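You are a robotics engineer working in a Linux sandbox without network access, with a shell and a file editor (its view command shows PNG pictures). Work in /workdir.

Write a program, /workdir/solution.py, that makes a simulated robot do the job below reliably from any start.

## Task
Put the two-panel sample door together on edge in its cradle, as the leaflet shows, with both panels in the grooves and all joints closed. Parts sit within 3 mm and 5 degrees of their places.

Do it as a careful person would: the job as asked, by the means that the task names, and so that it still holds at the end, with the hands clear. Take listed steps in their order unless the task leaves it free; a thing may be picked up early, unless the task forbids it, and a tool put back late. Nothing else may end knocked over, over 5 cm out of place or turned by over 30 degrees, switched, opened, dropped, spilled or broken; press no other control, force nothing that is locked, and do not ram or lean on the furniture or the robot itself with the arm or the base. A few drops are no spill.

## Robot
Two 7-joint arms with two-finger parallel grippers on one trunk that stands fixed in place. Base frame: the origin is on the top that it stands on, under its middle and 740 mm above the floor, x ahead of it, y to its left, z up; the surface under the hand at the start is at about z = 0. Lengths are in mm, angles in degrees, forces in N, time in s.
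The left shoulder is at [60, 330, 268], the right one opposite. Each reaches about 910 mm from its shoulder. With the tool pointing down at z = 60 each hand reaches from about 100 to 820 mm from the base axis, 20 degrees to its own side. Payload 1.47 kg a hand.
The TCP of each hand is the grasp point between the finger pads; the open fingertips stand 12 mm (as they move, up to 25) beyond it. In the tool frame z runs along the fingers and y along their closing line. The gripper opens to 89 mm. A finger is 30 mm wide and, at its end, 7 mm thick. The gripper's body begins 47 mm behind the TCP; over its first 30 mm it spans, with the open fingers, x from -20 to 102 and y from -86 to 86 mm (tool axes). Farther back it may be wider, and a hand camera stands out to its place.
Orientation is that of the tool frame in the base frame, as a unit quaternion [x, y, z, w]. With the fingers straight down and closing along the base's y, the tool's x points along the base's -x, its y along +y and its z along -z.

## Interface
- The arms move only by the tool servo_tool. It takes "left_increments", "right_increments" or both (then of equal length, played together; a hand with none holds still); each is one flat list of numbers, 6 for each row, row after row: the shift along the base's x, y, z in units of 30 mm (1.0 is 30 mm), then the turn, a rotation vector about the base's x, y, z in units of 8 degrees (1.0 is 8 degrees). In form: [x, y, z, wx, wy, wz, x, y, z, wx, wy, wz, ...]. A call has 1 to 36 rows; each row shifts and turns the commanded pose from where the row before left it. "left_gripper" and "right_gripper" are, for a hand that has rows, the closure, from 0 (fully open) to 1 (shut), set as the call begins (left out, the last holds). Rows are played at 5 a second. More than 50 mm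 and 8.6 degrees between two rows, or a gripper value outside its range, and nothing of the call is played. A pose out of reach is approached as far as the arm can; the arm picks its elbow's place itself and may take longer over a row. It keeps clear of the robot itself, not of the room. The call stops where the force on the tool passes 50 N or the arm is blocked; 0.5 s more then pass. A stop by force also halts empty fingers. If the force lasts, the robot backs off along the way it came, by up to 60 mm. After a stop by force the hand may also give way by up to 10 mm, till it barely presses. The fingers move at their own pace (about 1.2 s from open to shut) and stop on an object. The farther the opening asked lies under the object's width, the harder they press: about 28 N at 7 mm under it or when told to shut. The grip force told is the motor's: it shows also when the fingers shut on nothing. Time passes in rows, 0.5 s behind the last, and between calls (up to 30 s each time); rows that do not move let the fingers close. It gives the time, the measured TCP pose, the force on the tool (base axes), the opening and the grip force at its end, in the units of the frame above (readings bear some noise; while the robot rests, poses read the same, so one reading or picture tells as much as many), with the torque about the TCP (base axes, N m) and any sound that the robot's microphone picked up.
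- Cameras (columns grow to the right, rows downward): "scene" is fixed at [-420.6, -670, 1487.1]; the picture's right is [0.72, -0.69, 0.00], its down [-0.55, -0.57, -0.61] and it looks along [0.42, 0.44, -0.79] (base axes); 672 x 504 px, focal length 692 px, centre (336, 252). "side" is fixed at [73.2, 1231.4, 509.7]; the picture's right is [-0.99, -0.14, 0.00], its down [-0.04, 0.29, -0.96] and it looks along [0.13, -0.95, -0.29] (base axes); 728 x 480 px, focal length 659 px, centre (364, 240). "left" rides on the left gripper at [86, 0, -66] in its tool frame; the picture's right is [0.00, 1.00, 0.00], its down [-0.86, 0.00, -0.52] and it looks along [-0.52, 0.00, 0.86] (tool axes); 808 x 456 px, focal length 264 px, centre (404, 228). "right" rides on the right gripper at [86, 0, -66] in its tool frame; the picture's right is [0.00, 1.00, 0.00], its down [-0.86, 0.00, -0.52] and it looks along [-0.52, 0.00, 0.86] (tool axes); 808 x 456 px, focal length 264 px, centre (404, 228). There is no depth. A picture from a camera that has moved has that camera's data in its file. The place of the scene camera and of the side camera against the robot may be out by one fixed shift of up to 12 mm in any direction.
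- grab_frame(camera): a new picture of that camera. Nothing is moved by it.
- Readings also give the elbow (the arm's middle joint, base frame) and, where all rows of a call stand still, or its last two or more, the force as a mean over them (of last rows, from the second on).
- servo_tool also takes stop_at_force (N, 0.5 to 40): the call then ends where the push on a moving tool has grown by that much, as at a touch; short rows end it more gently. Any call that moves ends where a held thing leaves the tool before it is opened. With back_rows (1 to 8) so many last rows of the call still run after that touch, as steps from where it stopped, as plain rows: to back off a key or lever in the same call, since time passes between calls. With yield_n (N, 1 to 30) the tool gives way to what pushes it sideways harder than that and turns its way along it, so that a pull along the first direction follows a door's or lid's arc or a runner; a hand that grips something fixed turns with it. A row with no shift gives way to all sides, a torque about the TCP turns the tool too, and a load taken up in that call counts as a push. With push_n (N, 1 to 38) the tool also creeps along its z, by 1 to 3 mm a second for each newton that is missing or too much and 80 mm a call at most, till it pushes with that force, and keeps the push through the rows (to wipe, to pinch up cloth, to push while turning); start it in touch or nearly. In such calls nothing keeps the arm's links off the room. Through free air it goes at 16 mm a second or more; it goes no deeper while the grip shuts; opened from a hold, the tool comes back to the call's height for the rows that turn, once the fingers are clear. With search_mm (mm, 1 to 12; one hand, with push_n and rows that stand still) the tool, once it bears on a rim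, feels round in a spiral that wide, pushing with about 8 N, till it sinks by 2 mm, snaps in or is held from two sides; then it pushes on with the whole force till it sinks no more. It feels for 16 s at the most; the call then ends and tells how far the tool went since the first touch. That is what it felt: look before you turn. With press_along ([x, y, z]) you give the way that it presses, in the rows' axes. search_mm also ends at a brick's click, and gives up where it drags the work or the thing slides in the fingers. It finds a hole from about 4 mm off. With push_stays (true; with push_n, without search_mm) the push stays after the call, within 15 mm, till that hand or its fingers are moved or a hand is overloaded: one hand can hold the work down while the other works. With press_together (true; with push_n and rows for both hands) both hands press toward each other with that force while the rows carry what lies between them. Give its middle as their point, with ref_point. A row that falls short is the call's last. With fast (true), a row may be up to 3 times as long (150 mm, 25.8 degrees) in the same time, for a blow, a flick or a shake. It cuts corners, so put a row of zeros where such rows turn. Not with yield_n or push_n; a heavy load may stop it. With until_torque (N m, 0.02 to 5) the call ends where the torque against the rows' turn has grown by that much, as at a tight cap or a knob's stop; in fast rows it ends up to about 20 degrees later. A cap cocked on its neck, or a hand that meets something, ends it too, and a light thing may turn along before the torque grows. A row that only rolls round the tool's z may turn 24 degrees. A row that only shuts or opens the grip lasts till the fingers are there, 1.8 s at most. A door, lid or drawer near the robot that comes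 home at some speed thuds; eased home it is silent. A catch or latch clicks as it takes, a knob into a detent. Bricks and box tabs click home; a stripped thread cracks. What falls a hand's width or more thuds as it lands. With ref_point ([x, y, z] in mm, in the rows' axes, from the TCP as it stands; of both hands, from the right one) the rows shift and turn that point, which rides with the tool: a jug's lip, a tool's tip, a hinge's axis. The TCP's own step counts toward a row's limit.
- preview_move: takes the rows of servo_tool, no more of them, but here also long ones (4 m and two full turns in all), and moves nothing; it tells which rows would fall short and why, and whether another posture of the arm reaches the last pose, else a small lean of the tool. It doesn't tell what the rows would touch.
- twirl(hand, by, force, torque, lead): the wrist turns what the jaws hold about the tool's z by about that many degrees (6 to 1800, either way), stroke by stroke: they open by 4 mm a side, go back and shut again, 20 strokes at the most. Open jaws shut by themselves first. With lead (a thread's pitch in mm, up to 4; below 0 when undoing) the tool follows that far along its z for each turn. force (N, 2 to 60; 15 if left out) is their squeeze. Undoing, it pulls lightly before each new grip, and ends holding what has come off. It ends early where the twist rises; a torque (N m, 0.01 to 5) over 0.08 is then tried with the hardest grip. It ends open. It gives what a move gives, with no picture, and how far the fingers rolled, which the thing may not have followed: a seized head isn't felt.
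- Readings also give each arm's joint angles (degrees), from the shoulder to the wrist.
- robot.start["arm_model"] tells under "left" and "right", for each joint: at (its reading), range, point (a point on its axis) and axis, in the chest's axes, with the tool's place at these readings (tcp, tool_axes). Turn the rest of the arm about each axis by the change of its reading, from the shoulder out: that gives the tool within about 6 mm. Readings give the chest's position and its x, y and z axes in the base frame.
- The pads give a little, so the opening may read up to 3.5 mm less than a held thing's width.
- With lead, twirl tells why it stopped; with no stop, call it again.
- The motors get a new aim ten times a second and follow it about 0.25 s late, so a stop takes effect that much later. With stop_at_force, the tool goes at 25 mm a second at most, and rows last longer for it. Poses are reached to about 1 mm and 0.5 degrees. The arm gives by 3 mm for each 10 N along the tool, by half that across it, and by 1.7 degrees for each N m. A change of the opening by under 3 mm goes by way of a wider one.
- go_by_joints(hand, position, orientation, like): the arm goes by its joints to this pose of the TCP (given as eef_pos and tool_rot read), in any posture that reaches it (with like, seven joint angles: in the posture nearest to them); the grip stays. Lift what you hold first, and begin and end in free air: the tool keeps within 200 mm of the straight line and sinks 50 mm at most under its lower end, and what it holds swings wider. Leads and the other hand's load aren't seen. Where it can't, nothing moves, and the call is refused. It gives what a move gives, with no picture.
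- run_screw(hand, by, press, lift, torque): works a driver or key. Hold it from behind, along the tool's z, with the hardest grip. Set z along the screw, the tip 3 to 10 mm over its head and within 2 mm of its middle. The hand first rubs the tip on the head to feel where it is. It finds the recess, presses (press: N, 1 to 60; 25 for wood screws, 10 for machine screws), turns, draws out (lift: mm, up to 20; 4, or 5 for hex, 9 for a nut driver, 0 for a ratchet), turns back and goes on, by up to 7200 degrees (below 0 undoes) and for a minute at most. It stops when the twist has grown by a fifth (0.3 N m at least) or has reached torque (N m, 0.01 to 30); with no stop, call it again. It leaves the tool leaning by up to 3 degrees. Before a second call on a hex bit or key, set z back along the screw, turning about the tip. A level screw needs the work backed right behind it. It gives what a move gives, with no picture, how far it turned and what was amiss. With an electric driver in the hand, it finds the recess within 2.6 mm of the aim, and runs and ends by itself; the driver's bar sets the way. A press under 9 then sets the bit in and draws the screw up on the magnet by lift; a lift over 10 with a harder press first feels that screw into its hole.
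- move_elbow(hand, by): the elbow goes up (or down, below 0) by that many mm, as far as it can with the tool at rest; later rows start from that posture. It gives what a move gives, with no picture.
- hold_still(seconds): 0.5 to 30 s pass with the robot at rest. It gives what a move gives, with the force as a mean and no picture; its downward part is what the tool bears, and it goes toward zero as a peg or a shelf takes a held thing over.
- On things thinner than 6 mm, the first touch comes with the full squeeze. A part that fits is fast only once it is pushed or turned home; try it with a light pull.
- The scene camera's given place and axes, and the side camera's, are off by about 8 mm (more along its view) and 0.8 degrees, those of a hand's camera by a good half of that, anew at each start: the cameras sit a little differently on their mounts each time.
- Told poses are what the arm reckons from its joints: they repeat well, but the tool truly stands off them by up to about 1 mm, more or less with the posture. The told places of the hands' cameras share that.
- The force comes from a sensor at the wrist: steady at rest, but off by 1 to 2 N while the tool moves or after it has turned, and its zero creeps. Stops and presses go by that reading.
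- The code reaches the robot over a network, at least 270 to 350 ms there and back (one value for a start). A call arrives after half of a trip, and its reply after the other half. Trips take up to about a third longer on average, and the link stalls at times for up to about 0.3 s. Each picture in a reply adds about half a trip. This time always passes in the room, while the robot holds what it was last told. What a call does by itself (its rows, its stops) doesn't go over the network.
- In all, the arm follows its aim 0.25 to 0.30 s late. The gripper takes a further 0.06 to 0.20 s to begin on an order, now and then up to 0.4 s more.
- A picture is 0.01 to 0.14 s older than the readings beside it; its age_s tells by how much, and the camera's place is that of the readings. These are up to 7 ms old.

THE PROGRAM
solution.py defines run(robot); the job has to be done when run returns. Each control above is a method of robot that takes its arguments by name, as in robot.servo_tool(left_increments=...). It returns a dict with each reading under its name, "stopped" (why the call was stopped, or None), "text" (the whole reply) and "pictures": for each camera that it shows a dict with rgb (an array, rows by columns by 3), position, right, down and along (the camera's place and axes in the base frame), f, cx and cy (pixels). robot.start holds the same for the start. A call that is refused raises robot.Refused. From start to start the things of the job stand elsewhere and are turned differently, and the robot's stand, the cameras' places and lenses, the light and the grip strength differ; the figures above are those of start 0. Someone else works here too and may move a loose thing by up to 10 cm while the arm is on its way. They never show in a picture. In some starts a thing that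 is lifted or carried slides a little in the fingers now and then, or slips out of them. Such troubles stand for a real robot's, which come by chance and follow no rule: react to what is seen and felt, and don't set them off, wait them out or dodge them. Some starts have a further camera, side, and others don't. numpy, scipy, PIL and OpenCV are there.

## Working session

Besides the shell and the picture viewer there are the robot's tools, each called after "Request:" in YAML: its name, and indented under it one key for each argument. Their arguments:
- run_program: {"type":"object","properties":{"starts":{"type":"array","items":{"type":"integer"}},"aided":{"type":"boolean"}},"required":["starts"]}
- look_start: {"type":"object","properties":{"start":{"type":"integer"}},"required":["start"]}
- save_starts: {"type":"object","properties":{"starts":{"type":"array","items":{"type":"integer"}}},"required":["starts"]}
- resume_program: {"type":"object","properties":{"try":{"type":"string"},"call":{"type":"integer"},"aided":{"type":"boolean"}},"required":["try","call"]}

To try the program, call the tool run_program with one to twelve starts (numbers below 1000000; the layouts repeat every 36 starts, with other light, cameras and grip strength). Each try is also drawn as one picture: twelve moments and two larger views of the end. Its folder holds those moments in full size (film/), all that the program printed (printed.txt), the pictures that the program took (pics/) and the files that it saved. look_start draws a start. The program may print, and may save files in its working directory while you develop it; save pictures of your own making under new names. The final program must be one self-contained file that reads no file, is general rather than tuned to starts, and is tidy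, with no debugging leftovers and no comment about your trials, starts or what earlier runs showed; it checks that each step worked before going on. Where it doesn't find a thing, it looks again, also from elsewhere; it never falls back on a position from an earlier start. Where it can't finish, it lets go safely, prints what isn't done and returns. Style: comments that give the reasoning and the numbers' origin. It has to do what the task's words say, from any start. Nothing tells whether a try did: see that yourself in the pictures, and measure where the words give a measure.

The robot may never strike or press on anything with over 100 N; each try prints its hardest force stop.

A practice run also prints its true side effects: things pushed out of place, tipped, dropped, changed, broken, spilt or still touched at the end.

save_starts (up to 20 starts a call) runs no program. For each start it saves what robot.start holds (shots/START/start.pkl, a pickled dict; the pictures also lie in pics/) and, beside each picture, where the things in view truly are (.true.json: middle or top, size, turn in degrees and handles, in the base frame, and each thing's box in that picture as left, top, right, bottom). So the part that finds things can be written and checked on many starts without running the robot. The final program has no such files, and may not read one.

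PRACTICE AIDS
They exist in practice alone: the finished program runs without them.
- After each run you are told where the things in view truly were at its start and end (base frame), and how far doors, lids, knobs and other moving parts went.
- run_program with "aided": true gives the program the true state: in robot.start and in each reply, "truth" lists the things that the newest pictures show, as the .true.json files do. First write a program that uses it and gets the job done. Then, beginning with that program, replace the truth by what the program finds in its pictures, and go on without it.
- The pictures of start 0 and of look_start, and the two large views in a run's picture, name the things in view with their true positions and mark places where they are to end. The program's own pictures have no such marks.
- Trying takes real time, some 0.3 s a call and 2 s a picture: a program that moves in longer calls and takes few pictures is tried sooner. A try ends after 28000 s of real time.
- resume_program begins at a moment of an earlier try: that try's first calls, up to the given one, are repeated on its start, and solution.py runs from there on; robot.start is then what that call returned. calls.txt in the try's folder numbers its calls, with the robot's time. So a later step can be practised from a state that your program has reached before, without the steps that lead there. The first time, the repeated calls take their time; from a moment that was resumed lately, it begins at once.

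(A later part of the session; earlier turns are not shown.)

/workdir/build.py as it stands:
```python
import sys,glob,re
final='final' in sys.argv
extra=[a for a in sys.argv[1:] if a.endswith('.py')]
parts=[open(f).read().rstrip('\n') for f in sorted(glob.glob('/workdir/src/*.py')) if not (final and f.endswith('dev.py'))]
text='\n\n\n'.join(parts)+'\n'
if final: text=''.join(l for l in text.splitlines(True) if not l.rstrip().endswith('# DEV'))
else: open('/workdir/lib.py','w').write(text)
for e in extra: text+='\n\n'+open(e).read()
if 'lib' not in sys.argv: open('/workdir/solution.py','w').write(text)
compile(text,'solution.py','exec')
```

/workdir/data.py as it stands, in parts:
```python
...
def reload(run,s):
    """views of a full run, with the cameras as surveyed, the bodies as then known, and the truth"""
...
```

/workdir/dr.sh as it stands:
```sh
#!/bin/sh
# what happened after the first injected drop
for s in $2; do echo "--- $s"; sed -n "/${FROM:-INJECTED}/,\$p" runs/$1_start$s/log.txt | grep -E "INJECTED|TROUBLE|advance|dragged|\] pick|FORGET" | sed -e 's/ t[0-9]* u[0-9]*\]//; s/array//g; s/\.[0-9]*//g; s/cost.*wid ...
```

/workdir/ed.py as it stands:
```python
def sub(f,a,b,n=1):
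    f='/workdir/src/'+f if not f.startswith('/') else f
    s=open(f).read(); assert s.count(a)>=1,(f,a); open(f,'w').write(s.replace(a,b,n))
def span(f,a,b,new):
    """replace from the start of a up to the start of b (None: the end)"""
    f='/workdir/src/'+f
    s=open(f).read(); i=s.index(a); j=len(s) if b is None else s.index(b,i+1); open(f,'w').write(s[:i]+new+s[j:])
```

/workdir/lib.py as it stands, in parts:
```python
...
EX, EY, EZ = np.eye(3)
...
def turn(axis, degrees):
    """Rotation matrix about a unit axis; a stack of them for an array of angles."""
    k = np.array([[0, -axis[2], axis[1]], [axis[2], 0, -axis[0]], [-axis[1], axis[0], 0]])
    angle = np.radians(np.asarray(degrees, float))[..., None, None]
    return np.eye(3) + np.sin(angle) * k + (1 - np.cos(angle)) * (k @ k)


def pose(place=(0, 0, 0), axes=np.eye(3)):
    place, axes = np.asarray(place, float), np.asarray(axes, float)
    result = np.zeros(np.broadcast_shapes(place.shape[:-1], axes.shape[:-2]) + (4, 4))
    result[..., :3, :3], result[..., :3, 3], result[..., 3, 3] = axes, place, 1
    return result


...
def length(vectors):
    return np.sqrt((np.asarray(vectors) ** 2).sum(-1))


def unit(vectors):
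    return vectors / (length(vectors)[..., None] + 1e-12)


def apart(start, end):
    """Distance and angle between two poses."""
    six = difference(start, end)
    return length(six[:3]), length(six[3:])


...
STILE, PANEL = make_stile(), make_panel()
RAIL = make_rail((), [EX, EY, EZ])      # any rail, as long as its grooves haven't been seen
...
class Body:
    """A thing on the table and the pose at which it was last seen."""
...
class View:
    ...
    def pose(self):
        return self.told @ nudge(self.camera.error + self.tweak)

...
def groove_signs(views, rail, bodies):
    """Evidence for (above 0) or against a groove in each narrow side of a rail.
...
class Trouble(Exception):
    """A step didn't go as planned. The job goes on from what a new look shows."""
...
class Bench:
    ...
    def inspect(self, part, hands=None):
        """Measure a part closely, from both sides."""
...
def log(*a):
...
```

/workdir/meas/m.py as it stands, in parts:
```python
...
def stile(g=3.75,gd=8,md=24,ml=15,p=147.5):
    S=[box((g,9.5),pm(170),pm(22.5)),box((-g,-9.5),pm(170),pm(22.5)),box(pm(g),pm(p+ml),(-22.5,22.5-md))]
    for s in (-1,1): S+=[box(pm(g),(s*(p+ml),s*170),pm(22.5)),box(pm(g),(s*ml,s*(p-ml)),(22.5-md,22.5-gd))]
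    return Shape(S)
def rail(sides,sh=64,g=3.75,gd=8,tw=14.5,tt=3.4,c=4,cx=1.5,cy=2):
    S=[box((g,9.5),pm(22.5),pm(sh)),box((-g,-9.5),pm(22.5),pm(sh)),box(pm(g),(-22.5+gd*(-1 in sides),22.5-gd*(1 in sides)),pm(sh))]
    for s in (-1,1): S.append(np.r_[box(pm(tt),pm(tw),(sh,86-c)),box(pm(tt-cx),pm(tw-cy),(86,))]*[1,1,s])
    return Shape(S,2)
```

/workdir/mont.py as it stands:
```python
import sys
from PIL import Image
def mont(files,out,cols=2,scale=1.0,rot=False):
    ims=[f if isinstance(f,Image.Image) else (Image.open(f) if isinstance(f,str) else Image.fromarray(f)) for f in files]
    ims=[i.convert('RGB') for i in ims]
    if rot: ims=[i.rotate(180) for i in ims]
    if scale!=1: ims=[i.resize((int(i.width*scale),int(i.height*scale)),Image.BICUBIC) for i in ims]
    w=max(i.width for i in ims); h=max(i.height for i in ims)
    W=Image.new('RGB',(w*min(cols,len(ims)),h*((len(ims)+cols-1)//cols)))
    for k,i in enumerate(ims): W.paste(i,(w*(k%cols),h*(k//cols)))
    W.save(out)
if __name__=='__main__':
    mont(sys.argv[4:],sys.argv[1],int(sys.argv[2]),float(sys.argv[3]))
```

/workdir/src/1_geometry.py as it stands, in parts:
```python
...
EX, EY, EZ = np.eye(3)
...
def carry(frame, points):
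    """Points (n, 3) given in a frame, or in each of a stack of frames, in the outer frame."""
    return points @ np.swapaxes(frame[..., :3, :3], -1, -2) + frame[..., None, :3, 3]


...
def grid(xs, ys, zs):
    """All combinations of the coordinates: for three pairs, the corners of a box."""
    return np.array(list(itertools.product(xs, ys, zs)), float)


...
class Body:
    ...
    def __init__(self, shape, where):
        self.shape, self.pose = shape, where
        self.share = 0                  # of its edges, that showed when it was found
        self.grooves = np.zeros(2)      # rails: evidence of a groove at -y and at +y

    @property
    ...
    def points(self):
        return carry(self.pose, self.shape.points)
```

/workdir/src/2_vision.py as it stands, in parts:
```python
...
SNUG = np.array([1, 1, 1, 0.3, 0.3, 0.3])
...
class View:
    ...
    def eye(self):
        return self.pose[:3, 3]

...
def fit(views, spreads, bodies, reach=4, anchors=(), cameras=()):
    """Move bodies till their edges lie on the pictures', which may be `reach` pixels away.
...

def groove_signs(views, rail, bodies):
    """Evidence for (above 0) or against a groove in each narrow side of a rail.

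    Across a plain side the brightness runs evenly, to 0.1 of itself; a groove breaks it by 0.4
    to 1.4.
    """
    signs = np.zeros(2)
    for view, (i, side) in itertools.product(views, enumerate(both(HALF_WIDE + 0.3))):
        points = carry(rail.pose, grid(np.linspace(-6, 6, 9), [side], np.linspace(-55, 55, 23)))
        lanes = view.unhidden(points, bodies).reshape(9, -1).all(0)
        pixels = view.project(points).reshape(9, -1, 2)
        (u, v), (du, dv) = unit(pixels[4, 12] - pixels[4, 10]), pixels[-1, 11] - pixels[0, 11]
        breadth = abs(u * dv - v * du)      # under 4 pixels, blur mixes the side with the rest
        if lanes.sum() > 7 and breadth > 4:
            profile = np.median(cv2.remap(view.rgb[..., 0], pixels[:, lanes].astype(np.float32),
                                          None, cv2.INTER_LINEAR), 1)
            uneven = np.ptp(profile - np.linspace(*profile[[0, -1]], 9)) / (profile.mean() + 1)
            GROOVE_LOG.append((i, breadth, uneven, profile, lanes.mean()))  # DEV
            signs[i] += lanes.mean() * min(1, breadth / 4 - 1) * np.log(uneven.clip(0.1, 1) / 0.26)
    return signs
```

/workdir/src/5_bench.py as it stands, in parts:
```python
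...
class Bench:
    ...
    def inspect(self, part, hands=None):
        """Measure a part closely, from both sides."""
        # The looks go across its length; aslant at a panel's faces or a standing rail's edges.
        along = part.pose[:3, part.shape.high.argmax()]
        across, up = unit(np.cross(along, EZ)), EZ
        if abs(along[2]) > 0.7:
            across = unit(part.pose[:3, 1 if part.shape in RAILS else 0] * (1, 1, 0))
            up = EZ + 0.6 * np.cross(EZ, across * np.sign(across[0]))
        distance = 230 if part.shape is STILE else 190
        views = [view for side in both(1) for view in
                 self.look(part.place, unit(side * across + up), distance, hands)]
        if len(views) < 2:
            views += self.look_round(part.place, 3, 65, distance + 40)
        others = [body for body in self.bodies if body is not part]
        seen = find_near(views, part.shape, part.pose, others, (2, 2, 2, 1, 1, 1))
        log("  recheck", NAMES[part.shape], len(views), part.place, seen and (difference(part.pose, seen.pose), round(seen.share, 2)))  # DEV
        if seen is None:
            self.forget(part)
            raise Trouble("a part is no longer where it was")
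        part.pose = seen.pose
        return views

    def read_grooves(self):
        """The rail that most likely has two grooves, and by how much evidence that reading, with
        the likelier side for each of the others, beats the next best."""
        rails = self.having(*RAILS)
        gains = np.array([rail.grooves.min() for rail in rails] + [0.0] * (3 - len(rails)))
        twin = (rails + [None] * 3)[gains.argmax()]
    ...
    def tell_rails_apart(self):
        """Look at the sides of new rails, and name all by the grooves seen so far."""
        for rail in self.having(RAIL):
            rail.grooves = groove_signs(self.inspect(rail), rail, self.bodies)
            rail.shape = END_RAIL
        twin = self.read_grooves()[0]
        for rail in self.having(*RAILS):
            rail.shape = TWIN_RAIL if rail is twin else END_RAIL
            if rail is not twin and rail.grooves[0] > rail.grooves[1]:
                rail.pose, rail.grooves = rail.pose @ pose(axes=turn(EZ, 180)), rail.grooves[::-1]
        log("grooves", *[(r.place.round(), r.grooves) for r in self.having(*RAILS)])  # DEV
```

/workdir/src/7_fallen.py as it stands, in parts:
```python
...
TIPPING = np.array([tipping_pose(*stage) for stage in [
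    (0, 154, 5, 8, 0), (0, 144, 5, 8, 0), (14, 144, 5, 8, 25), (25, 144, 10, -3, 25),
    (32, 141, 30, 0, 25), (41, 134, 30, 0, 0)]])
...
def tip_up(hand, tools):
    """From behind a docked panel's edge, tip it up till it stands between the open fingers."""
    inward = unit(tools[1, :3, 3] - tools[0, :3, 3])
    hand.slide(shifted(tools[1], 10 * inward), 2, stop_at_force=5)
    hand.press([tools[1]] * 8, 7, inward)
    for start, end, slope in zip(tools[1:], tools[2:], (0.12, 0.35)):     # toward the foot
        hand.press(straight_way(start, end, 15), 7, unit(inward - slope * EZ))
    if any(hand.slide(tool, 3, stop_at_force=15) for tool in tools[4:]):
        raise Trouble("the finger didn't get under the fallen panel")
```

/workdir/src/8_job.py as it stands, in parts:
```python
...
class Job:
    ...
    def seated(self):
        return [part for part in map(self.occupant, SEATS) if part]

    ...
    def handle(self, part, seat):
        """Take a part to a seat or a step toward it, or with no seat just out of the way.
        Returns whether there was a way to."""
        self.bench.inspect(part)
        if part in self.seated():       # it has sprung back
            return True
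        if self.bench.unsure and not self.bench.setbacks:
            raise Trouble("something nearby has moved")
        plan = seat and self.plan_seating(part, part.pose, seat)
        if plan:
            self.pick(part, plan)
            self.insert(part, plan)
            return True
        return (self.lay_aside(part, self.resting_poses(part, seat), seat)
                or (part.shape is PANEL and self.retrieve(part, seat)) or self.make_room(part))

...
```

```bash
cd /workdir; N=26 W=80 ./dr.sh 035 "0 11 12 32 33 31" | grep -v FORGET
```

```text
--- 0
c337 p83 INJECTED 0 [422 -46 252]
c356 p88  left panel panel [320 -250 78] wanted tilt 88
c363 p90 pick left  6 to [325 143 121] 30 30
c379 p92 INJECTED 0 [296 -217 236]
c400 p97  left panel panel [325 -375 63] wanted tilt 86
c410 p99 pick right  6 to [325 143 121] 30 30
c474 p117  right panel panel [441 -84 18] wanted tilt 13
c494 p121 dragged 70 [20 209 -14] off [0 -8 0 0 -0 -0]
c494 p121  right panel panel [463 116 3] wanted tilt 0
c514 p125 dragged 70 [-33 0 -0] off [6 4 1 0 0 0]
c514 p125  right panel panel [434 120 4] wanted tilt 0
c521 p127 pick left  6 to [325 -4 121] 89 30
c563 p137  top stile stile [262 -175 22] wanted tilt 90
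c575 p139 pick left  19 to [325 69 210] 33 43
--- 11
c274 p67 INJECTED 0 [424 -159 236]
c292 p72  left panel panel [319 -350 78] wanted tilt 88
c299 p74 pick right  6 to [324 44 121] 30 30
c315 p76 INJECTED 0 [321 -352 191]
c336 p81  left panel panel [317 -354 77] wanted tilt 85
c343 p83 pick left  6 to [324 44 121] 30 30
c382 p93  right panel panel [474 -209 56] wanted tilt 49
c405 p97 dragged 0 [7 44 0] off None
c420 p102  right panel panel [436 -156 33] wanted tilt 24
c437 p106 dragged 70 [17 117 -30] off None
c452 p111  right panel panel [444 -127 9] wanted tilt 4
c469 p115 dragged 70 [17 90 -6] off [2 -11 0 0 0 -3]
c469 p115  right panel panel [463 -48 3] wanted tilt 0
c486 p119 dragged 70 [-1 30 0] off [1 0 0 0 0 0]
c486 p119  right panel panel [463 -17 3] wanted tilt 0
c502 p123 dragged 70 [-35 0 -0] off [6 0 0 0 0 0]
c502 p123  right panel panel [434 -15 3] wanted tilt 0
c509 p125 pick left  6 to [324 -104 121] 89 30
c526 p127 ! the fingers didn't close on the part
c543 p132  right panel panel [434 -15 3] wanted tilt 0
c550 p134 pick right  6 to [324 -104 121] 89 30
c568 p136 ! the fingers didn't close on the part
c585 p141  right panel panel [435 -15 4] wanted tilt 0
c591 p143 pick left  6 to [324 -104 121] 89 30
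--- 12
c322 p79 INJECTED 0 [426 285 263]
c340 p84  left panel panel [321 150 78] wanted tilt 88
c351 p86 pick left  6 to [325 544 121] 30 30
c367 p88 INJECTED 0 [403 349 388]
c385 p93  left panel panel [415 328 73] wanted tilt 31
c394 p95 pick left  6 to [388 151 78] 20 30
c430 p105  left panel panel [389 150 76] wanted tilt 90
c438 p107 pick left  6 to [325 544 121] 30 30
c477 p117  right panel panel [454 273 63] wanted tilt 53
c501 p121 dragged 0 [5 -119 0] off None
c516 p126  right panel panel [455 159 60] wanted tilt 55
c523 p128 pick right  6 to [388 151 78] 30 30
c565 p138  right panel panel [387 151 77] wanted tilt 90
c580 p140 pick left  6 to [325 397 121] 30 30
c619 p150  top stile stile [230 230 22] wanted tilt 90
c630 p152 pick left  19 to [325 470 210] 43 43
--- 32
c291 p69 INJECTED 0 [431 174 205]
c309 p74  left panel panel [320 49 78] wanted tilt 88
c319 p76 pick left  6 to [325 444 121] 30 30
c335 p78 INJECTED 0 [331 84 239]
c353 p83  left panel panel [392 54 37] wanted tilt 7
c372 p87 dragged 70 [-15 -174 -33] off [7 -4 0 0 0 7]
c372 p87  left panel panel [472 86 45] wanted tilt 36
c392 p91 dragged 0 [-15 239 0] off None
c425 p101  left panel panel [384 -124 3] wanted tilt 0
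c446 p105 dragged 70 [-7 4 -0] off [-3 -1 0 0 0 -0]
c446 p105  left panel panel [434 322 25] wanted tilt 18
c470 p109 dragged 0 [-4 89 0] off [2 -1 0 0 0 -2]
c488 p114  left panel panel [374 -121 3] wanted tilt 0
c509 p118 dragged 70 [0 35 -0] off [5 -6 0 0 0 -0]
c509 p118  left panel panel [434 411 20] wanted tilt 14
c533 p122 dragged 0 [-0 60 0] off [2 -7 0 0 0 -1]
c551 p127  left panel panel [380 -92 3] wanted tilt 0
c557 p129 pick left  6 to [325 444 121] 89 30
c604 p141  right panel panel [437 466 4] wanted tilt 0
c627 p145 dragged 70 [-9 0 -0] off [7 0 0 0 0 0]
c627 p145  right panel panel [435 467 3] wanted tilt 0
c634 p147 pick left  6 to [325 296 121] 89 30
c683 p159  top stile stile [217 133 22] wanted tilt 90
c694 p161 pick left  19 to [325 370 209] 43 43
--- 33
c294 p69 INJECTED 0 [292 87 211]
c335 p81  right end rail endrail [325 239 125] wanted tilt 90
c345 p83 pick left  19 to [325 223 122] 43 43
c392 p96  left panel panel [391 50 78] wanted tilt 85
c398 p98 pick left  6 to [324 444 121] 30 30
c438 p108  right panel panel [319 107 34] wanted tilt 4
c463 p112 dragged 70 [13 -226 -30] off [-14 18 0 0 0 6]
c463 p112  right panel panel [317 -100 3] wanted tilt 0
c484 p116 dragged 70 [14 16 0] off [-8 -6 0 0 0 -0]
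c484 p116  right panel panel [323 -91 3] wanted tilt 0
c500 p120 dragged 70 [8 6 -0] off [-3 -6 0 0 0 0]
c500 p120  right panel panel [327 -92 3] wanted tilt 0
c506 p122 pick left  6 to [325 297 121] 89 30
c552 p132  top stile stile [160 174 22] wanted tilt 89
c560 p134 pick left  19 to [325 370 209] 43 43
--- 31
c307 p76 INJECTED 0 [419 -386 206]
c325 p81  left panel panel [320 -450 78] wanted tilt 88
c333 p83 pick right  6 to [325 -56 121] 30 30
c346 p85 ! the part didn't come up freely
c350 p85 INJECTED 0 [310 -487 151]
c368 p90  left panel panel [388 -467 29] wanted tilt 1
c384 p94 pick left  19 to [510 -20 22] 43 43
c422 p101  left panel panel [388 -468 29] wanted tilt 0
c442 p105 dragged 70 [-192 -16 -26] off None
c475 p115  left panel panel [388 -666 4] wanted tilt 1
c493 p119 dragged 70 [-10 46 -0] off [-0 0 0 0 -0 -1]
c493 p119  left panel panel [247 -497 18] wanted tilt 13
c512 p123 dragged 70 [-50 12 -15] off [12 -6 0 0 0 -0]
c512 p123  left panel panel [377 -620 3] wanted tilt 0
c530 p127 dragged 70 [-0 34 -0] off [2 -6 0 0 0 -0]
c530 p127  left panel panel [208 -491 3] wanted tilt 0
c553 p131 dragged 70 [21 6 0] off [-6 -5 0 0 0 -0]
c553 p131  left panel panel [380 -592 3] wanted tilt 0
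c562 p133 pick right  6 to [325 -56 121] 89 30
c603 p143  right panel panel [224 -490 3] wanted tilt 0
c615 p145 pick right  6 to [325 -204 121] 89 30
c630 p147 ! the fingers didn't close on the part
c649 p152  right panel panel [224 -490 3] wanted tilt 0
```

```bash
cd /workdir; N=200 W=100 ./dr.sh 035 "32" | sed -n '/top stile/,$p'; N=200 W=100 ./dr.sh 035 "31" | sed -n '/top stile/,$p'
```

```text
c683 p159  top stile stile [217 133 22] wanted tilt 90
c694 p161 pick left  19 to [325 370 209] 43 43
c705 p163 FORGET stile [216 134 93]
c721 p168  top stile stile [218 133 23] wanted tilt 90
c728 p170 pick left  19 to [190 120 170] 43 43
c763 p177  top stile stile [190 119 170] wanted tilt 90
c772 p179 pick right  19 to [325 370 209] 43 43
c858 p201 ! a part doesn't go in
c890 p206  top stile stile [190 119 169] wanted tilt 90
c899 p208 pick right  19 to [325 370 209] 43 43
c985 p230 ! a part doesn't go in
c1015 p235  top stile stile [190 122 169] wanted tilt 90
c1022 p237 pick left  19 to [325 370 209] 43 43
c1108 p259 ! a part doesn't go in
c1141 p264  top stile stile [181 124 171] wanted tilt 90
c1148 p266 pick left  19 to [325 370 209] 43 43
c1234 p288 ! a part doesn't go in
c1265 p293  top stile stile [185 123 169] wanted tilt 90
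c1272 p295 pick right  19 to [325 370 209] 43 43
c1353 p317 ! a part doesn't go in
c1385 p322  top stile stile [185 124 169] wanted tilt 90
c1392 p324 pick right  19 to [325 370 209] 43 43
c1480 p346 ! a part doesn't go in
c745 p175  top stile stile [510 -20 22] wanted tilt 90
c754 p177 pick right  19 to [430 -180 170] 43 43
c790 p184  top stile stile [430 -180 170] wanted tilt 90
c799 p186 pick left  19 to [325 -130 209] 43 43
c887 p208 ! a part doesn't go in
c916 p213  top stile stile [429 -179 169] wanted tilt 90
c927 p215 pick left  19 to [325 -130 209] 43 43
c1015 p237 ! a part doesn't go in
c1045 p242  top stile stile [429 -181 169] wanted tilt 90
c1057 p244 pick left  19 to [325 -130 209] 43 43
c1146 p266 ! a part doesn't go in
c1178 p271  top stile stile [428 -183 169] wanted tilt 90
c1187 p273 pick left  19 to [325 -130 209] 43 43
c1276 p295 ! a part doesn't go in
c1308 p300  top stile stile [429 -187 169] wanted tilt 90
c1317 p302 pick left  19 to [325 -130 209] 43 43
c1407 p324 ! a part doesn't go in
c1437 p329  top stile stile [429 -189 169] wanted tilt 90
c1446 p331 pick left  19 to [325 -130 209] 43 43
c1450 p331 ! the left arm finds no clear way
```

```bash
cd /workdir; awk '/^\[c694/{f=1} f' runs/035_start32/log.txt | grep -v " leg \|text" | head -32 | sed -e 's/ t[0-9]* u[0-9]*\]//' | cut -c1-175
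```

```text
[c694 p161 recheck stile 2 [217. 133.5 22.3] (array([ 0.15, 1.01, 0.47, -0.01, -0.31, 0.02]), np.float64(0.97))
[c694 p161 pick left cost 2.01 tcp [ 0. -6.47 -11.4 ] z [0. 0.26 0.97] width 19.00 to [325. 370. 209.] 43.00 43.00
[c695 p161 open_to 43.00 -> 42.80 grip 0.1 F [-0.9 0.3 -0.8]
[c700 p162 slide left [ 0.1 0. -70. 0. 0. -0. ] left [ 0.2 -0.5 1. -0.1 0.1 -0.2] F [0.1 0.2 0. ] open 42.80
[c703 p163 open_to 7.00 -> 19.10 grip 19.9 F [ 0.2 -0.3 0. ]
[c704 p163 slide left [-0.1 -0. 70. 0. 0. 0. ] left [ 0.1 -0. 0.2 0.1 0.2 -0.3] F [0. 0.3 0.1] open 8.00
[c704 p163 TROUBLE a part has slipped out of the fingers
[c705 p163 open_to 20.00 -> 19.90 grip 0.2 F [-0.1 0. -0.2]
[c705 p163 FORGET stile [216.97 134.19 93.16]
[c706 p163 slide left [-0.1 -0. 70. 0. 0. 0. ] left [ 0.3 -0.4 0.4 -0. 0.2 0.2] F [-0.1 0. 0.1] open 19.90
[c712 p165 doubt twin [324.35 370. 121.86] 1 32 74 [ 0.23 0.03 -0.11 0. 0.02 0. ]
[c721 p168 leaflet [-0.19 1.37 0. 0. 0. 0.18]
[c721 p168 searched [array([216.97, 134.19])] ('stile', array([324.9, 370. , 34.3])) ('endrail', array([324.5, 222.1, 122. ])) ('endrail', array([324.4, 517.4, 121.3])) ('twin
[c721 p168 grooves (array([324., 222., 122.]), array([-0.41, 1.23])) (array([324., 517., 121.]), array([-0.72, 1.08])) (array([324., 370., 122.]), array([1.15, 1.48]))
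[c721 p168 == advance top stile stile [218.98 133.42 23.12] wanted tilt 90
[c728 p170 recheck stile 2 [218.98 133.42 23.12] (array([ 0.08, 1.19, -0.26, -0.02, 0.08, -0. ]), np.float64(0.79))
[c728 p170 pick left cost 4.16 tcp [ 0. -81.9 17.68] z [ 0. 0.71 -0.71] width 19.00 to [190. 120. 170.] 43.00 43.00
[c729 p170 open_to 43.00 -> 42.80 grip 0.1 F [ 0.5 0.4 -0.6]
[c734 p171 doubt stile [219.06 134.61 22.86] 1 210 468 [-0.2 -0.05 -0.55 0.07 -0. -0. ]
[c734 p171 doubt stile [219.06 134.61 22.86] 1 210 468 [-0.2 -0.05 -0.55 0.07 -0. -0. ]
[c735 p171 slide left [ 0.1 0. -70. 0. -0. 0. ] left [ 0.2 -0.3 -0.2 -0. -0. -0.2] F [ 0.2 -0.1 0.1] open 42.80
[c738 p172 open_to 7.00 -> 18.90 grip 20.5 F [-0.1 -0.1 0.2]
[c739 p172 slide left [-0.1 -0. 70. 0. 0. 0. ] left [ 0.7 0.3 0.2 0.3 -0. -0.1] F [ 0.1 -0.2 -1.4] open 18.90
[c742 p172 slide left [ -0.4 0. -40.3 -0. 0.1 0. ] left [-0.5 -0.3 0. 0.2 0.1 0.2] F [ 0.1 -0.1 -1.4] open 18.90
[c743 p172 slide left [ 0. 0. -41. 0. 0. 0.] left [ -0.3 0.2 -14.8 0.1 0.1 0.1] F [0.2 0.2 0.6] open 18.90 stopped in row 13 (left hand): the force on the tool changed by as m
[c744 p172 open_to 43.00 -> 42.40 grip 0.1 F [0. 0.1 0.1]
[c745 p172 slide left [ 0. -0. 70. 0. 0. 0.] left [-0.4 -0.4 -0.2 0. 0.2 0.3] F [-0.1 -0.1 0.1] open 42.40
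[c745 p172 NO PATH 30 left [94.9, -54.9, 8.2, 153.0, -37.7, 90.1, 101.9] [80.8, -32.5, 13.3, 135.0, -14.8, 82.2, 28.0] [-72.4, -30.2, -1.7, 110.0, -0.7, 100.1, 0.9]
[c763 p177 searched [array([190. , 119.75])] ('stile', array([324.9, 370. , 34.3])) ('endrail', array([324.5, 222.1, 122. ])) ('endrail', array([324.4, 517.4, 121.3])) ('twin'
[c763 p177 grooves (array([324., 222., 122.]), array([-0.41, 1.23])) (array([324., 517., 121.]), array([-0.72, 1.08])) (array([324., 370., 122.]), array([1.15, 1.48]))
[c763 p177 == advance top stile stile [190. 119.75 170. ] wanted tilt 90
[c772 p179 recheck stile 2 [190. 119.75 170. ] (array([ 0.69, 0.24, -0.35, -0.04, -0.02, 0.32]), np.float64(0.8))
```

```bash
cd /workdir; grep -h "FORGET stile\|recheck stile" runs/035_start31/log.txt | head -8| cut -c1-170; grep -c "to \[.* 170.\]" runs/01[5-7]*/log.txt | grep -v ":0"; cat > t25.py <<'E'
from data import *
from multiprocessing import Pool
def one(d):
    run,s=re.match(r'.*/(\d+)_start(\d+)',d).groups(); out=[]
    try: cams,V=reload(run,s)
    except Exception as e: return f'{run} {s} -'
    for l in open(d+'/log.txt'):
        if 'recheck stile' in l and 'None' not in l:
            i=int(l.split()[1][1:]); n=int(l.split('stile ')[1].split()[0]); c=np.array(l.split('stile ')[1].split('[')[1].split(']')[0].split(),float)
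            if i+1>=len(V): continue
            B=V[i+1].bodies; p=min([b for b in B if b.shape is STILE],key=lambda b:length(b.place-c))
            g=groove_signs(V[i-n+1:i+1],Body(RAIL,p.pose@pose(axes=turn(EX,90))),B)
            out.append(f'z{p.pose[2,2]:+.0f}({g[0]:.1f} {g[1]:.1f})')
    return f'{run}/{s} '+' '.join(out[:5])
with Pool(2) as P:
    print(' | '.join(P.map(one,sorted(glob.glob('runs/01[67]_*')+glob.glob('runs/035_start3[12]')))))
E
python3 t25.py
```

```text
[c87 p25 t205 u53] recheck stile 2 [143.84 84.36 22.21] (array([-1.16, 0.36, 1.03, -0.43, -0.02, 0.03]), np.float64(0.91))
[c384 p94 t849 u223] recheck stile 2 [ 187.21 -341.63 22.47] (array([-0.54, -0.86, -0.61, 0.02, -0.03, -0.04]), np.float64(0.83))
[c754 p177 t1691 u329] recheck stile 2 [510. -20.22 22.5 ] (array([ 0.72, 2.14, 0.42, 0.06, 0.03, -0.35]), np.float64(0.7))
[c799 p186 t1791 u348] recheck stile 2 [ 430. -180.22 170. ] (array([-0.26, 0.46, -0.46, -0.05, -0.08, -0.09]), np.float64(0.92))
[c927 p215 t2019 u366] recheck stile 2 [ 429.74 -179.76 169.54] (array([-0.54, -1.82, 0.12, 0.02, 0.01, -0.32]), np.float64(0.93))
[c1057 p244 t2249 u388] recheck stile 2 [ 429.2 -181.58 169.65] (array([-0.23, -2.24, -0.1 , -0.02, -0.01, -0.56]), np.float64(0.93))
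[c1187 p273 t2473 u407] recheck stile 2 [ 428.97 -183.83 169.55] (array([ 0.09, -3.2 , 0.16, -0. , 0.02, -0.41]), np.float64(0.92))
[c1317 p302 t2701 u429] recheck stile 2 [ 429.06 -187.03 169.71] (array([ 0.71, -2.32, -0.22, 0.02, -0.03, -0.66]), np.float64(0.92))
runs/017_start51/log.txt:1
016/39 z+1(0.0 2.5) z-1(-1.4 0.0) | 016/44 z+1(0.0 2.6) z-1(-1.9 0.0) | 016/61 z+1(0.0 2.7) z-1(-1.9 0.0) | 016/63 z+1(0.0 2.5) z-1(-1.8 0.0) | 016/64 z+1(0.0 2.0) z-1(-1.9 0.0) | 016/65 z+1(0.0 2.1) z+1(0.0 2.3) z-1(-1.7 0.0) | 016/66 z+1(0.0 2.7) z-1(-1.6 0.0) | 016/67 z+1(0.0 1.9) | 016/70 z+1(0.0 2.2) z-1(-1.2 0.0) | 016/74 z+1(0.0 2.5) z-1(-1.9 0.0) | 016/89 z+1(0.0 2.3) z-1(-1.3 0.0) | 016/91 z+1(0.0 2.7) z-1(-1.9 0.0) | 017/37 z+1(0.0 2.2) z-1(-1.9 0.0) | 017/41 z+1(0.0 2.2) z-1(-1.9 0.0) | 017/45 z+1(0.0 2.7) z+1(0.0 2.7) z-1(-1.9 0.0) | 017/46 z+1(0.0 2.4) z-1(-1.9 0.0) | 017/49 z+1(0.0 1.4) z-1(-1.9 0.0) | 017/51 z+1(0.0 2.6) z+0(-1.0 0.6) z-0(0.0 1.1) z-1(-1.7 0.0) z-1(-1.3 0.0) | 017/52 z+1(0.0 2.7) z+1(0.0 2.6) z-1(-1.9 0.0) | 017/54 z+1(0.0 2.7) z-1(-1.6 0.0) | 017/56 z+1(0.0 2.5) z-1(-1.9 0.0) | 017/58 z+1(0.0 2.7) z-1(-1.9 0.0) | 017/60 z+1(0.0 2.5) z-1(-1.9 0.0) z-1(-1.9 0.0) z-1(-1.9 0.0) | 017/62 z+1(0.0 2.3) z-1(-1.9 0.0) | 035/31 z+1(0.0 2.5) z+1(0.0 -1.3) z+1(0.0 -1.9) z+0(1.3 0.0) z+0(1.4 0.0) | 035/32 z+1(0.0 2.7) z-1(-1.9 0.0) z+1(0.0 -1.8) z-0(0.0 -0.5) z-0(1.4 0.0)
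```

```bash
cd /workdir; cat > e.py <<'E'
from ed import *
f='2_vision.py'
sub(f,'''def groove_signs(views, rail, bodies):
    """Evidence for (above 0) or against a groove in each narrow side of a rail.
''','''def groove_signs(views, part, bodies):
    """Evidence for (above 0) or against a groove in each narrow side of a rail or stile.
''')
sub(f,'''    signs = np.zeros(2)
''','''    signs, frame = np.zeros(2), part.pose @ pose(axes=turn(EX, 90 * (part.shape is STILE)))
''')
sub(f,'points = carry(rail.pose, grid(np.linspace(-6, 6, 9)','points = carry(frame, grid(np.linspace(-6, 6, 9)')
f='1_geometry.py'
sub(f,'''# rails: evidence of a groove at -y and at +y
''','''# evidence of one in each narrow side, the low one first
''')
sub(f,'''        return carry(self.pose, self.shape.points)''','''        return carry(self.pose, self.shape.points)

    def face_groove(self):
        """Give the frame a half turn if the single groove has shown on the other side."""
        if self.grooves[0] > self.grooves[1]:
            lengthwise = np.eye(3)[self.shape.high.argmax()]
            self.pose, self.grooves = self.pose @ pose(axes=turn(lengthwise, 180)), self.grooves[::-1]''')
f='5_bench.py'
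sub(f,'''            if rail is not twin and rail.grooves[0] > rail.grooves[1]:
                rail.pose, rail.grooves = rail.pose @ pose(axes=turn(EZ, 180)), rail.grooves[::-1]
''','''            if rail is not twin:
                rail.face_groove()
''')
sub(f,'''        part.pose = seen.pose
        return views
''','''        part.pose = seen.pose
        if part.shape is STILE:     # to the edge fit, the wood's grain may pass for the groove
            part.grooves += groove_signs(views, part, self.bodies)
            log("  stile grooves", part.grooves)  # DEV
            part.face_groove()
            fit(views, {part: SNUG}, others, 2)
        return views
''')
E
python3 e.py; python3 build.py lib; grep -n "groove_signs\|def stub" -A2 mock.py | head -30
```

```text
70:def stub(R):
71-    def same(a,b): return a is b or (a in RAILS and b in RAILS)
72-    def near(shape,where,tol):
--
87:    def groove_signs(views,b,bodies):
88-        t=near(b.shape,b.pose,5)[1]
89-        return np.array([1.,1]) if t.shape is TWIN_RAIL else np.array([-1.,1])*np.sign(t.pose[:3,1]@b.pose[:3,1])
90:    lib.find,lib.find_near,lib.fit,lib.groove_signs=find,find_near,fit,groove_signs
91-    lib.support=lambda views,b,bodies:((100 if near(b.shape,b.pose,2) else 10)*len(views),100*len(views))
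92-    def fence_in(b): b.extent,b.fences=R.extent,R.fences
```

```bash
cd /workdir; cat > e.py <<'E'
from ed import *
sub('8_job.py','''        self.bench.inspect(part)
        if part in self.seated():       # it has sprung back
            return True
''','''        expected = part.pose
        self.bench.inspect(part)
        if part in self.seated() or apart(expected, part.pose)[1] > 90:
            return True     # it has sprung back, or its groove faces the other way: choose anew
''')
sub('/workdir/mock.py',"        return np.array([1.,1]) if t.shape","        if b.shape is STILE: return np.array([-1.,1])\n        return np.array([1.,1]) if t.shape")
E
python3 e.py; python3 build.py lib; for c in 509 550 591; do awk "/^\[c$c .*pick/{f=1} f" runs/035_start11/log.txt | grep -v " leg \|text" | sed -n 3,11p | sed -e 's/ p[0-9]* t[0-9]* u[0-9]*\]//; s/stopped in row/STOP/' | cut -c1-135; echo; done
```

```text
[c517 slide left [ -6. 0.8 -69.7 -0. 0. -0. ] left [ 0.1 -0.4 -0.3 -0.1 -0.1 -0. ] F [ 0.1 -0.1 0.1] open 88.90
[c520 slide left [-20. -0. 0. 0. 0. 0.] left [-11.2 -0.6 -0.3 0. 0.2 -0.3] F [ 1.2 -0.4 -0.5] open 88.90 STOP 8 (left hand): the force 
[c521 press left [0. 0. 0. 0. 0. 0.] left [-0.6 -0.4 -1.6 0.1 0.6 -0.7] F [ 7.5 -0.7 -0.6]
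[c522 press left [ -4.4 3.8 27.3 -24.7 3.5 2.2] left [38.4 -0.7 3.8 -0.1 -0.2 0.2] F [-0.3 0.2 -0.5]
[c523 press left [-12.2 -8.4 30.2 1.4 5. 10.9] left [59.1 -3.4 12.2 0.3 -0.5 0.5] F [ 8.7 2.7 -2.9]
[c524 slide left [56. -1. 39.8 -0.7 19.5 -2.4] left [ 5.7 1.4 0.3 -0.6 0.6 -0.5] F [ 0. -0.1 0.1] open 88.90
[c525 slide left [-14.7 -3.9 19.7 21.7 0. -12.5] left [ 5.6 1.1 0. -0.2 0.6 -0.4] F [0.2 0. 0.1] open 88.90
[c526 open_to -6.00 -> 0.00 grip 19.2 F [ 0.2 -0.1 -0.1]
[c526 TROUBLE the fingers didn't close on the part

[c559 slide right [ -6. 0.8 -69.7 0. 0. 0. ] left [-0.9 -1. -0.3 -0.1 0.1 0.1] F [-0.1 0.2 0.1] open 88.90
[c562 slide right [-20. -0. 0. 0. 0. 0.] left [-6.7 -0.8 -2.2 -0.1 0.4 0.1] F [ 0.1 -0.1 2.1] open 88.90 STOP 10 (right hand): the forc
[c563 press right [0. 0. 0. 0. 0. 0.] left [ 7.7 -0.1 -2.4 -0. 0.9 0.2] F [ 5.2 -0.5 3.3]
[c564 press right [ -4.4 3.8 27.3 -24.7 3.5 2.2] left [46.5 -0.5 3.8 -0.2 0.2 0. ] F [ 0. -0.1 -0.4]
[c565 press right [-12.2 -8.4 30.2 1.4 5. 10.9] left [61.6 -0.3 9.7 0.5 -0.6 0.8] F [ 8.9 1.9 -3.3]
[c566 slide right [58.5 2.1 37.3 -0.5 19.4 -2.1] left [ 5.2 -1.2 -0.7 -0.6 0.6 -0.7] F [0.5 0.2 0.2] open 88.90
[c567 slide right [-14.7 -3.9 19.7 21.7 0. -12.5] left [ 4.9 -1.7 -1.3 -0.3 1.1 -0.1] F [-0.3 -0.2 0. ] open 88.90
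[c568 open_to -6.00 -> 0.00 grip 18.6 F [-0.3 0.2 0.3]
[c568 TROUBLE the fingers didn't close on the part

[c600 slide left [ -6. 0.8 -69.7 -0. 0. -0. ] left [-0.8 -0.4 0.3 0.1 0.2 -0. ] F [ 0. -0.1 0.4] open 88.90
[c603 slide left [-20. -0. 0. 0. 0. 0.] left [-11.3 -0.5 -0.7 0.1 0.4 -0.4] F [ 1.4 0. -0.3] open 88.90 STOP 8 (left hand): the force o
[c604 press left [0. 0. 0. 0. 0. 0.] left [-0.6 -0.8 -2.6 0.4 0.5 -0.4] F [ 7.5 -0.3 -0.5]
[c605 press left [ -4.4 3.8 27.3 -24.7 3.5 2.2] left [-0.2 -0.7 -2.9 0.1 0.7 -0.4] F [ 5.6 -0.5 1. ]
[c606 press left [-12.2 -8.4 30.2 1.4 5. 10.9] left [10.7 -0.8 0.3 0. 0. 0.1] F [ 0.5 0.2 -0.3]
[c607 slide left [ 7.6 1.5 27.9 -1. 20. -2.8] left [-1.1 -0.7 0.5 -0.1 -0.1 0. ] F [0.3 0.7 0. ] open 88.90
[c608 slide left [-14.7 -3.9 19.7 21.7 0. -12.5] left [-1.1 -1.2 0.6 -0.2 0.2 -0. ] F [-0.1 -0.4 -0.3] open 88.90
[c609 open_to -6.00 -> 6.10 grip 22.6 F [1.5 0.1 0.1]
[c610 slide left [35. 0. 60.6 0. 0. 0. ] left [-0.8 -0.5 1.3 -0.1 -0.1 0. ] F [-0.1 -0.2 -1.2] open 6.10
```

```bash
cd /workdir; cat > e.py <<'E'
from ed import *
f='7_fallen.py'
sub(f,'(0, 154, 5, 8, 0), (0, 144, 5, 8, 0), (14','(-0.4, 154, 5, 8, 0), (-0.4, 144, 5, 8, 0), (14')
sub(f,'''unit(inward - slope * EZ))
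''','''unit(inward - slope * EZ))
        if apart(hand.tool, end)[0] > 25:       # with nothing to press on, the tool creeps on
            raise Trouble("the finger has slid off the fallen panel's edge")
''')
E
python3 e.py; python3 build.py; timeout 500 python3 mock.py 2 7 2>&1 | cut -c1-200; cp -r src keep/src_036; cat tr.sh
```

```text
2: 7/7 t770 pics107 picks8 cpu87 nopath2 nowatch0   
7: 7/7 t711 pics107 picks8 cpu84 nopath0 nowatch0   
#!/bin/sh
# troubles of each start of a run
for d in runs/$1_start*; do t=$(grep -hE 'TROUBLE|FORGET|in the way|grooves in hand|no look' $d/log.txt | cut -d' ' -f1,5- | sed 's/TROUBLE //;s/\.[0-9]*//g' | cut -c2-46 | head -${N:-8} | tr '\n' ';'); [ -n "$t" ] && echo "${d##*start}: $t"; done
echo -n "misses: "; grep -h "] inserted" runs/$1_start*/log.txt | sed 's/.*inserted//;s/\[//;s/\]//' | awk '$3>1.3||$3<-1.3{printf "%s ",$3}'; echo
```

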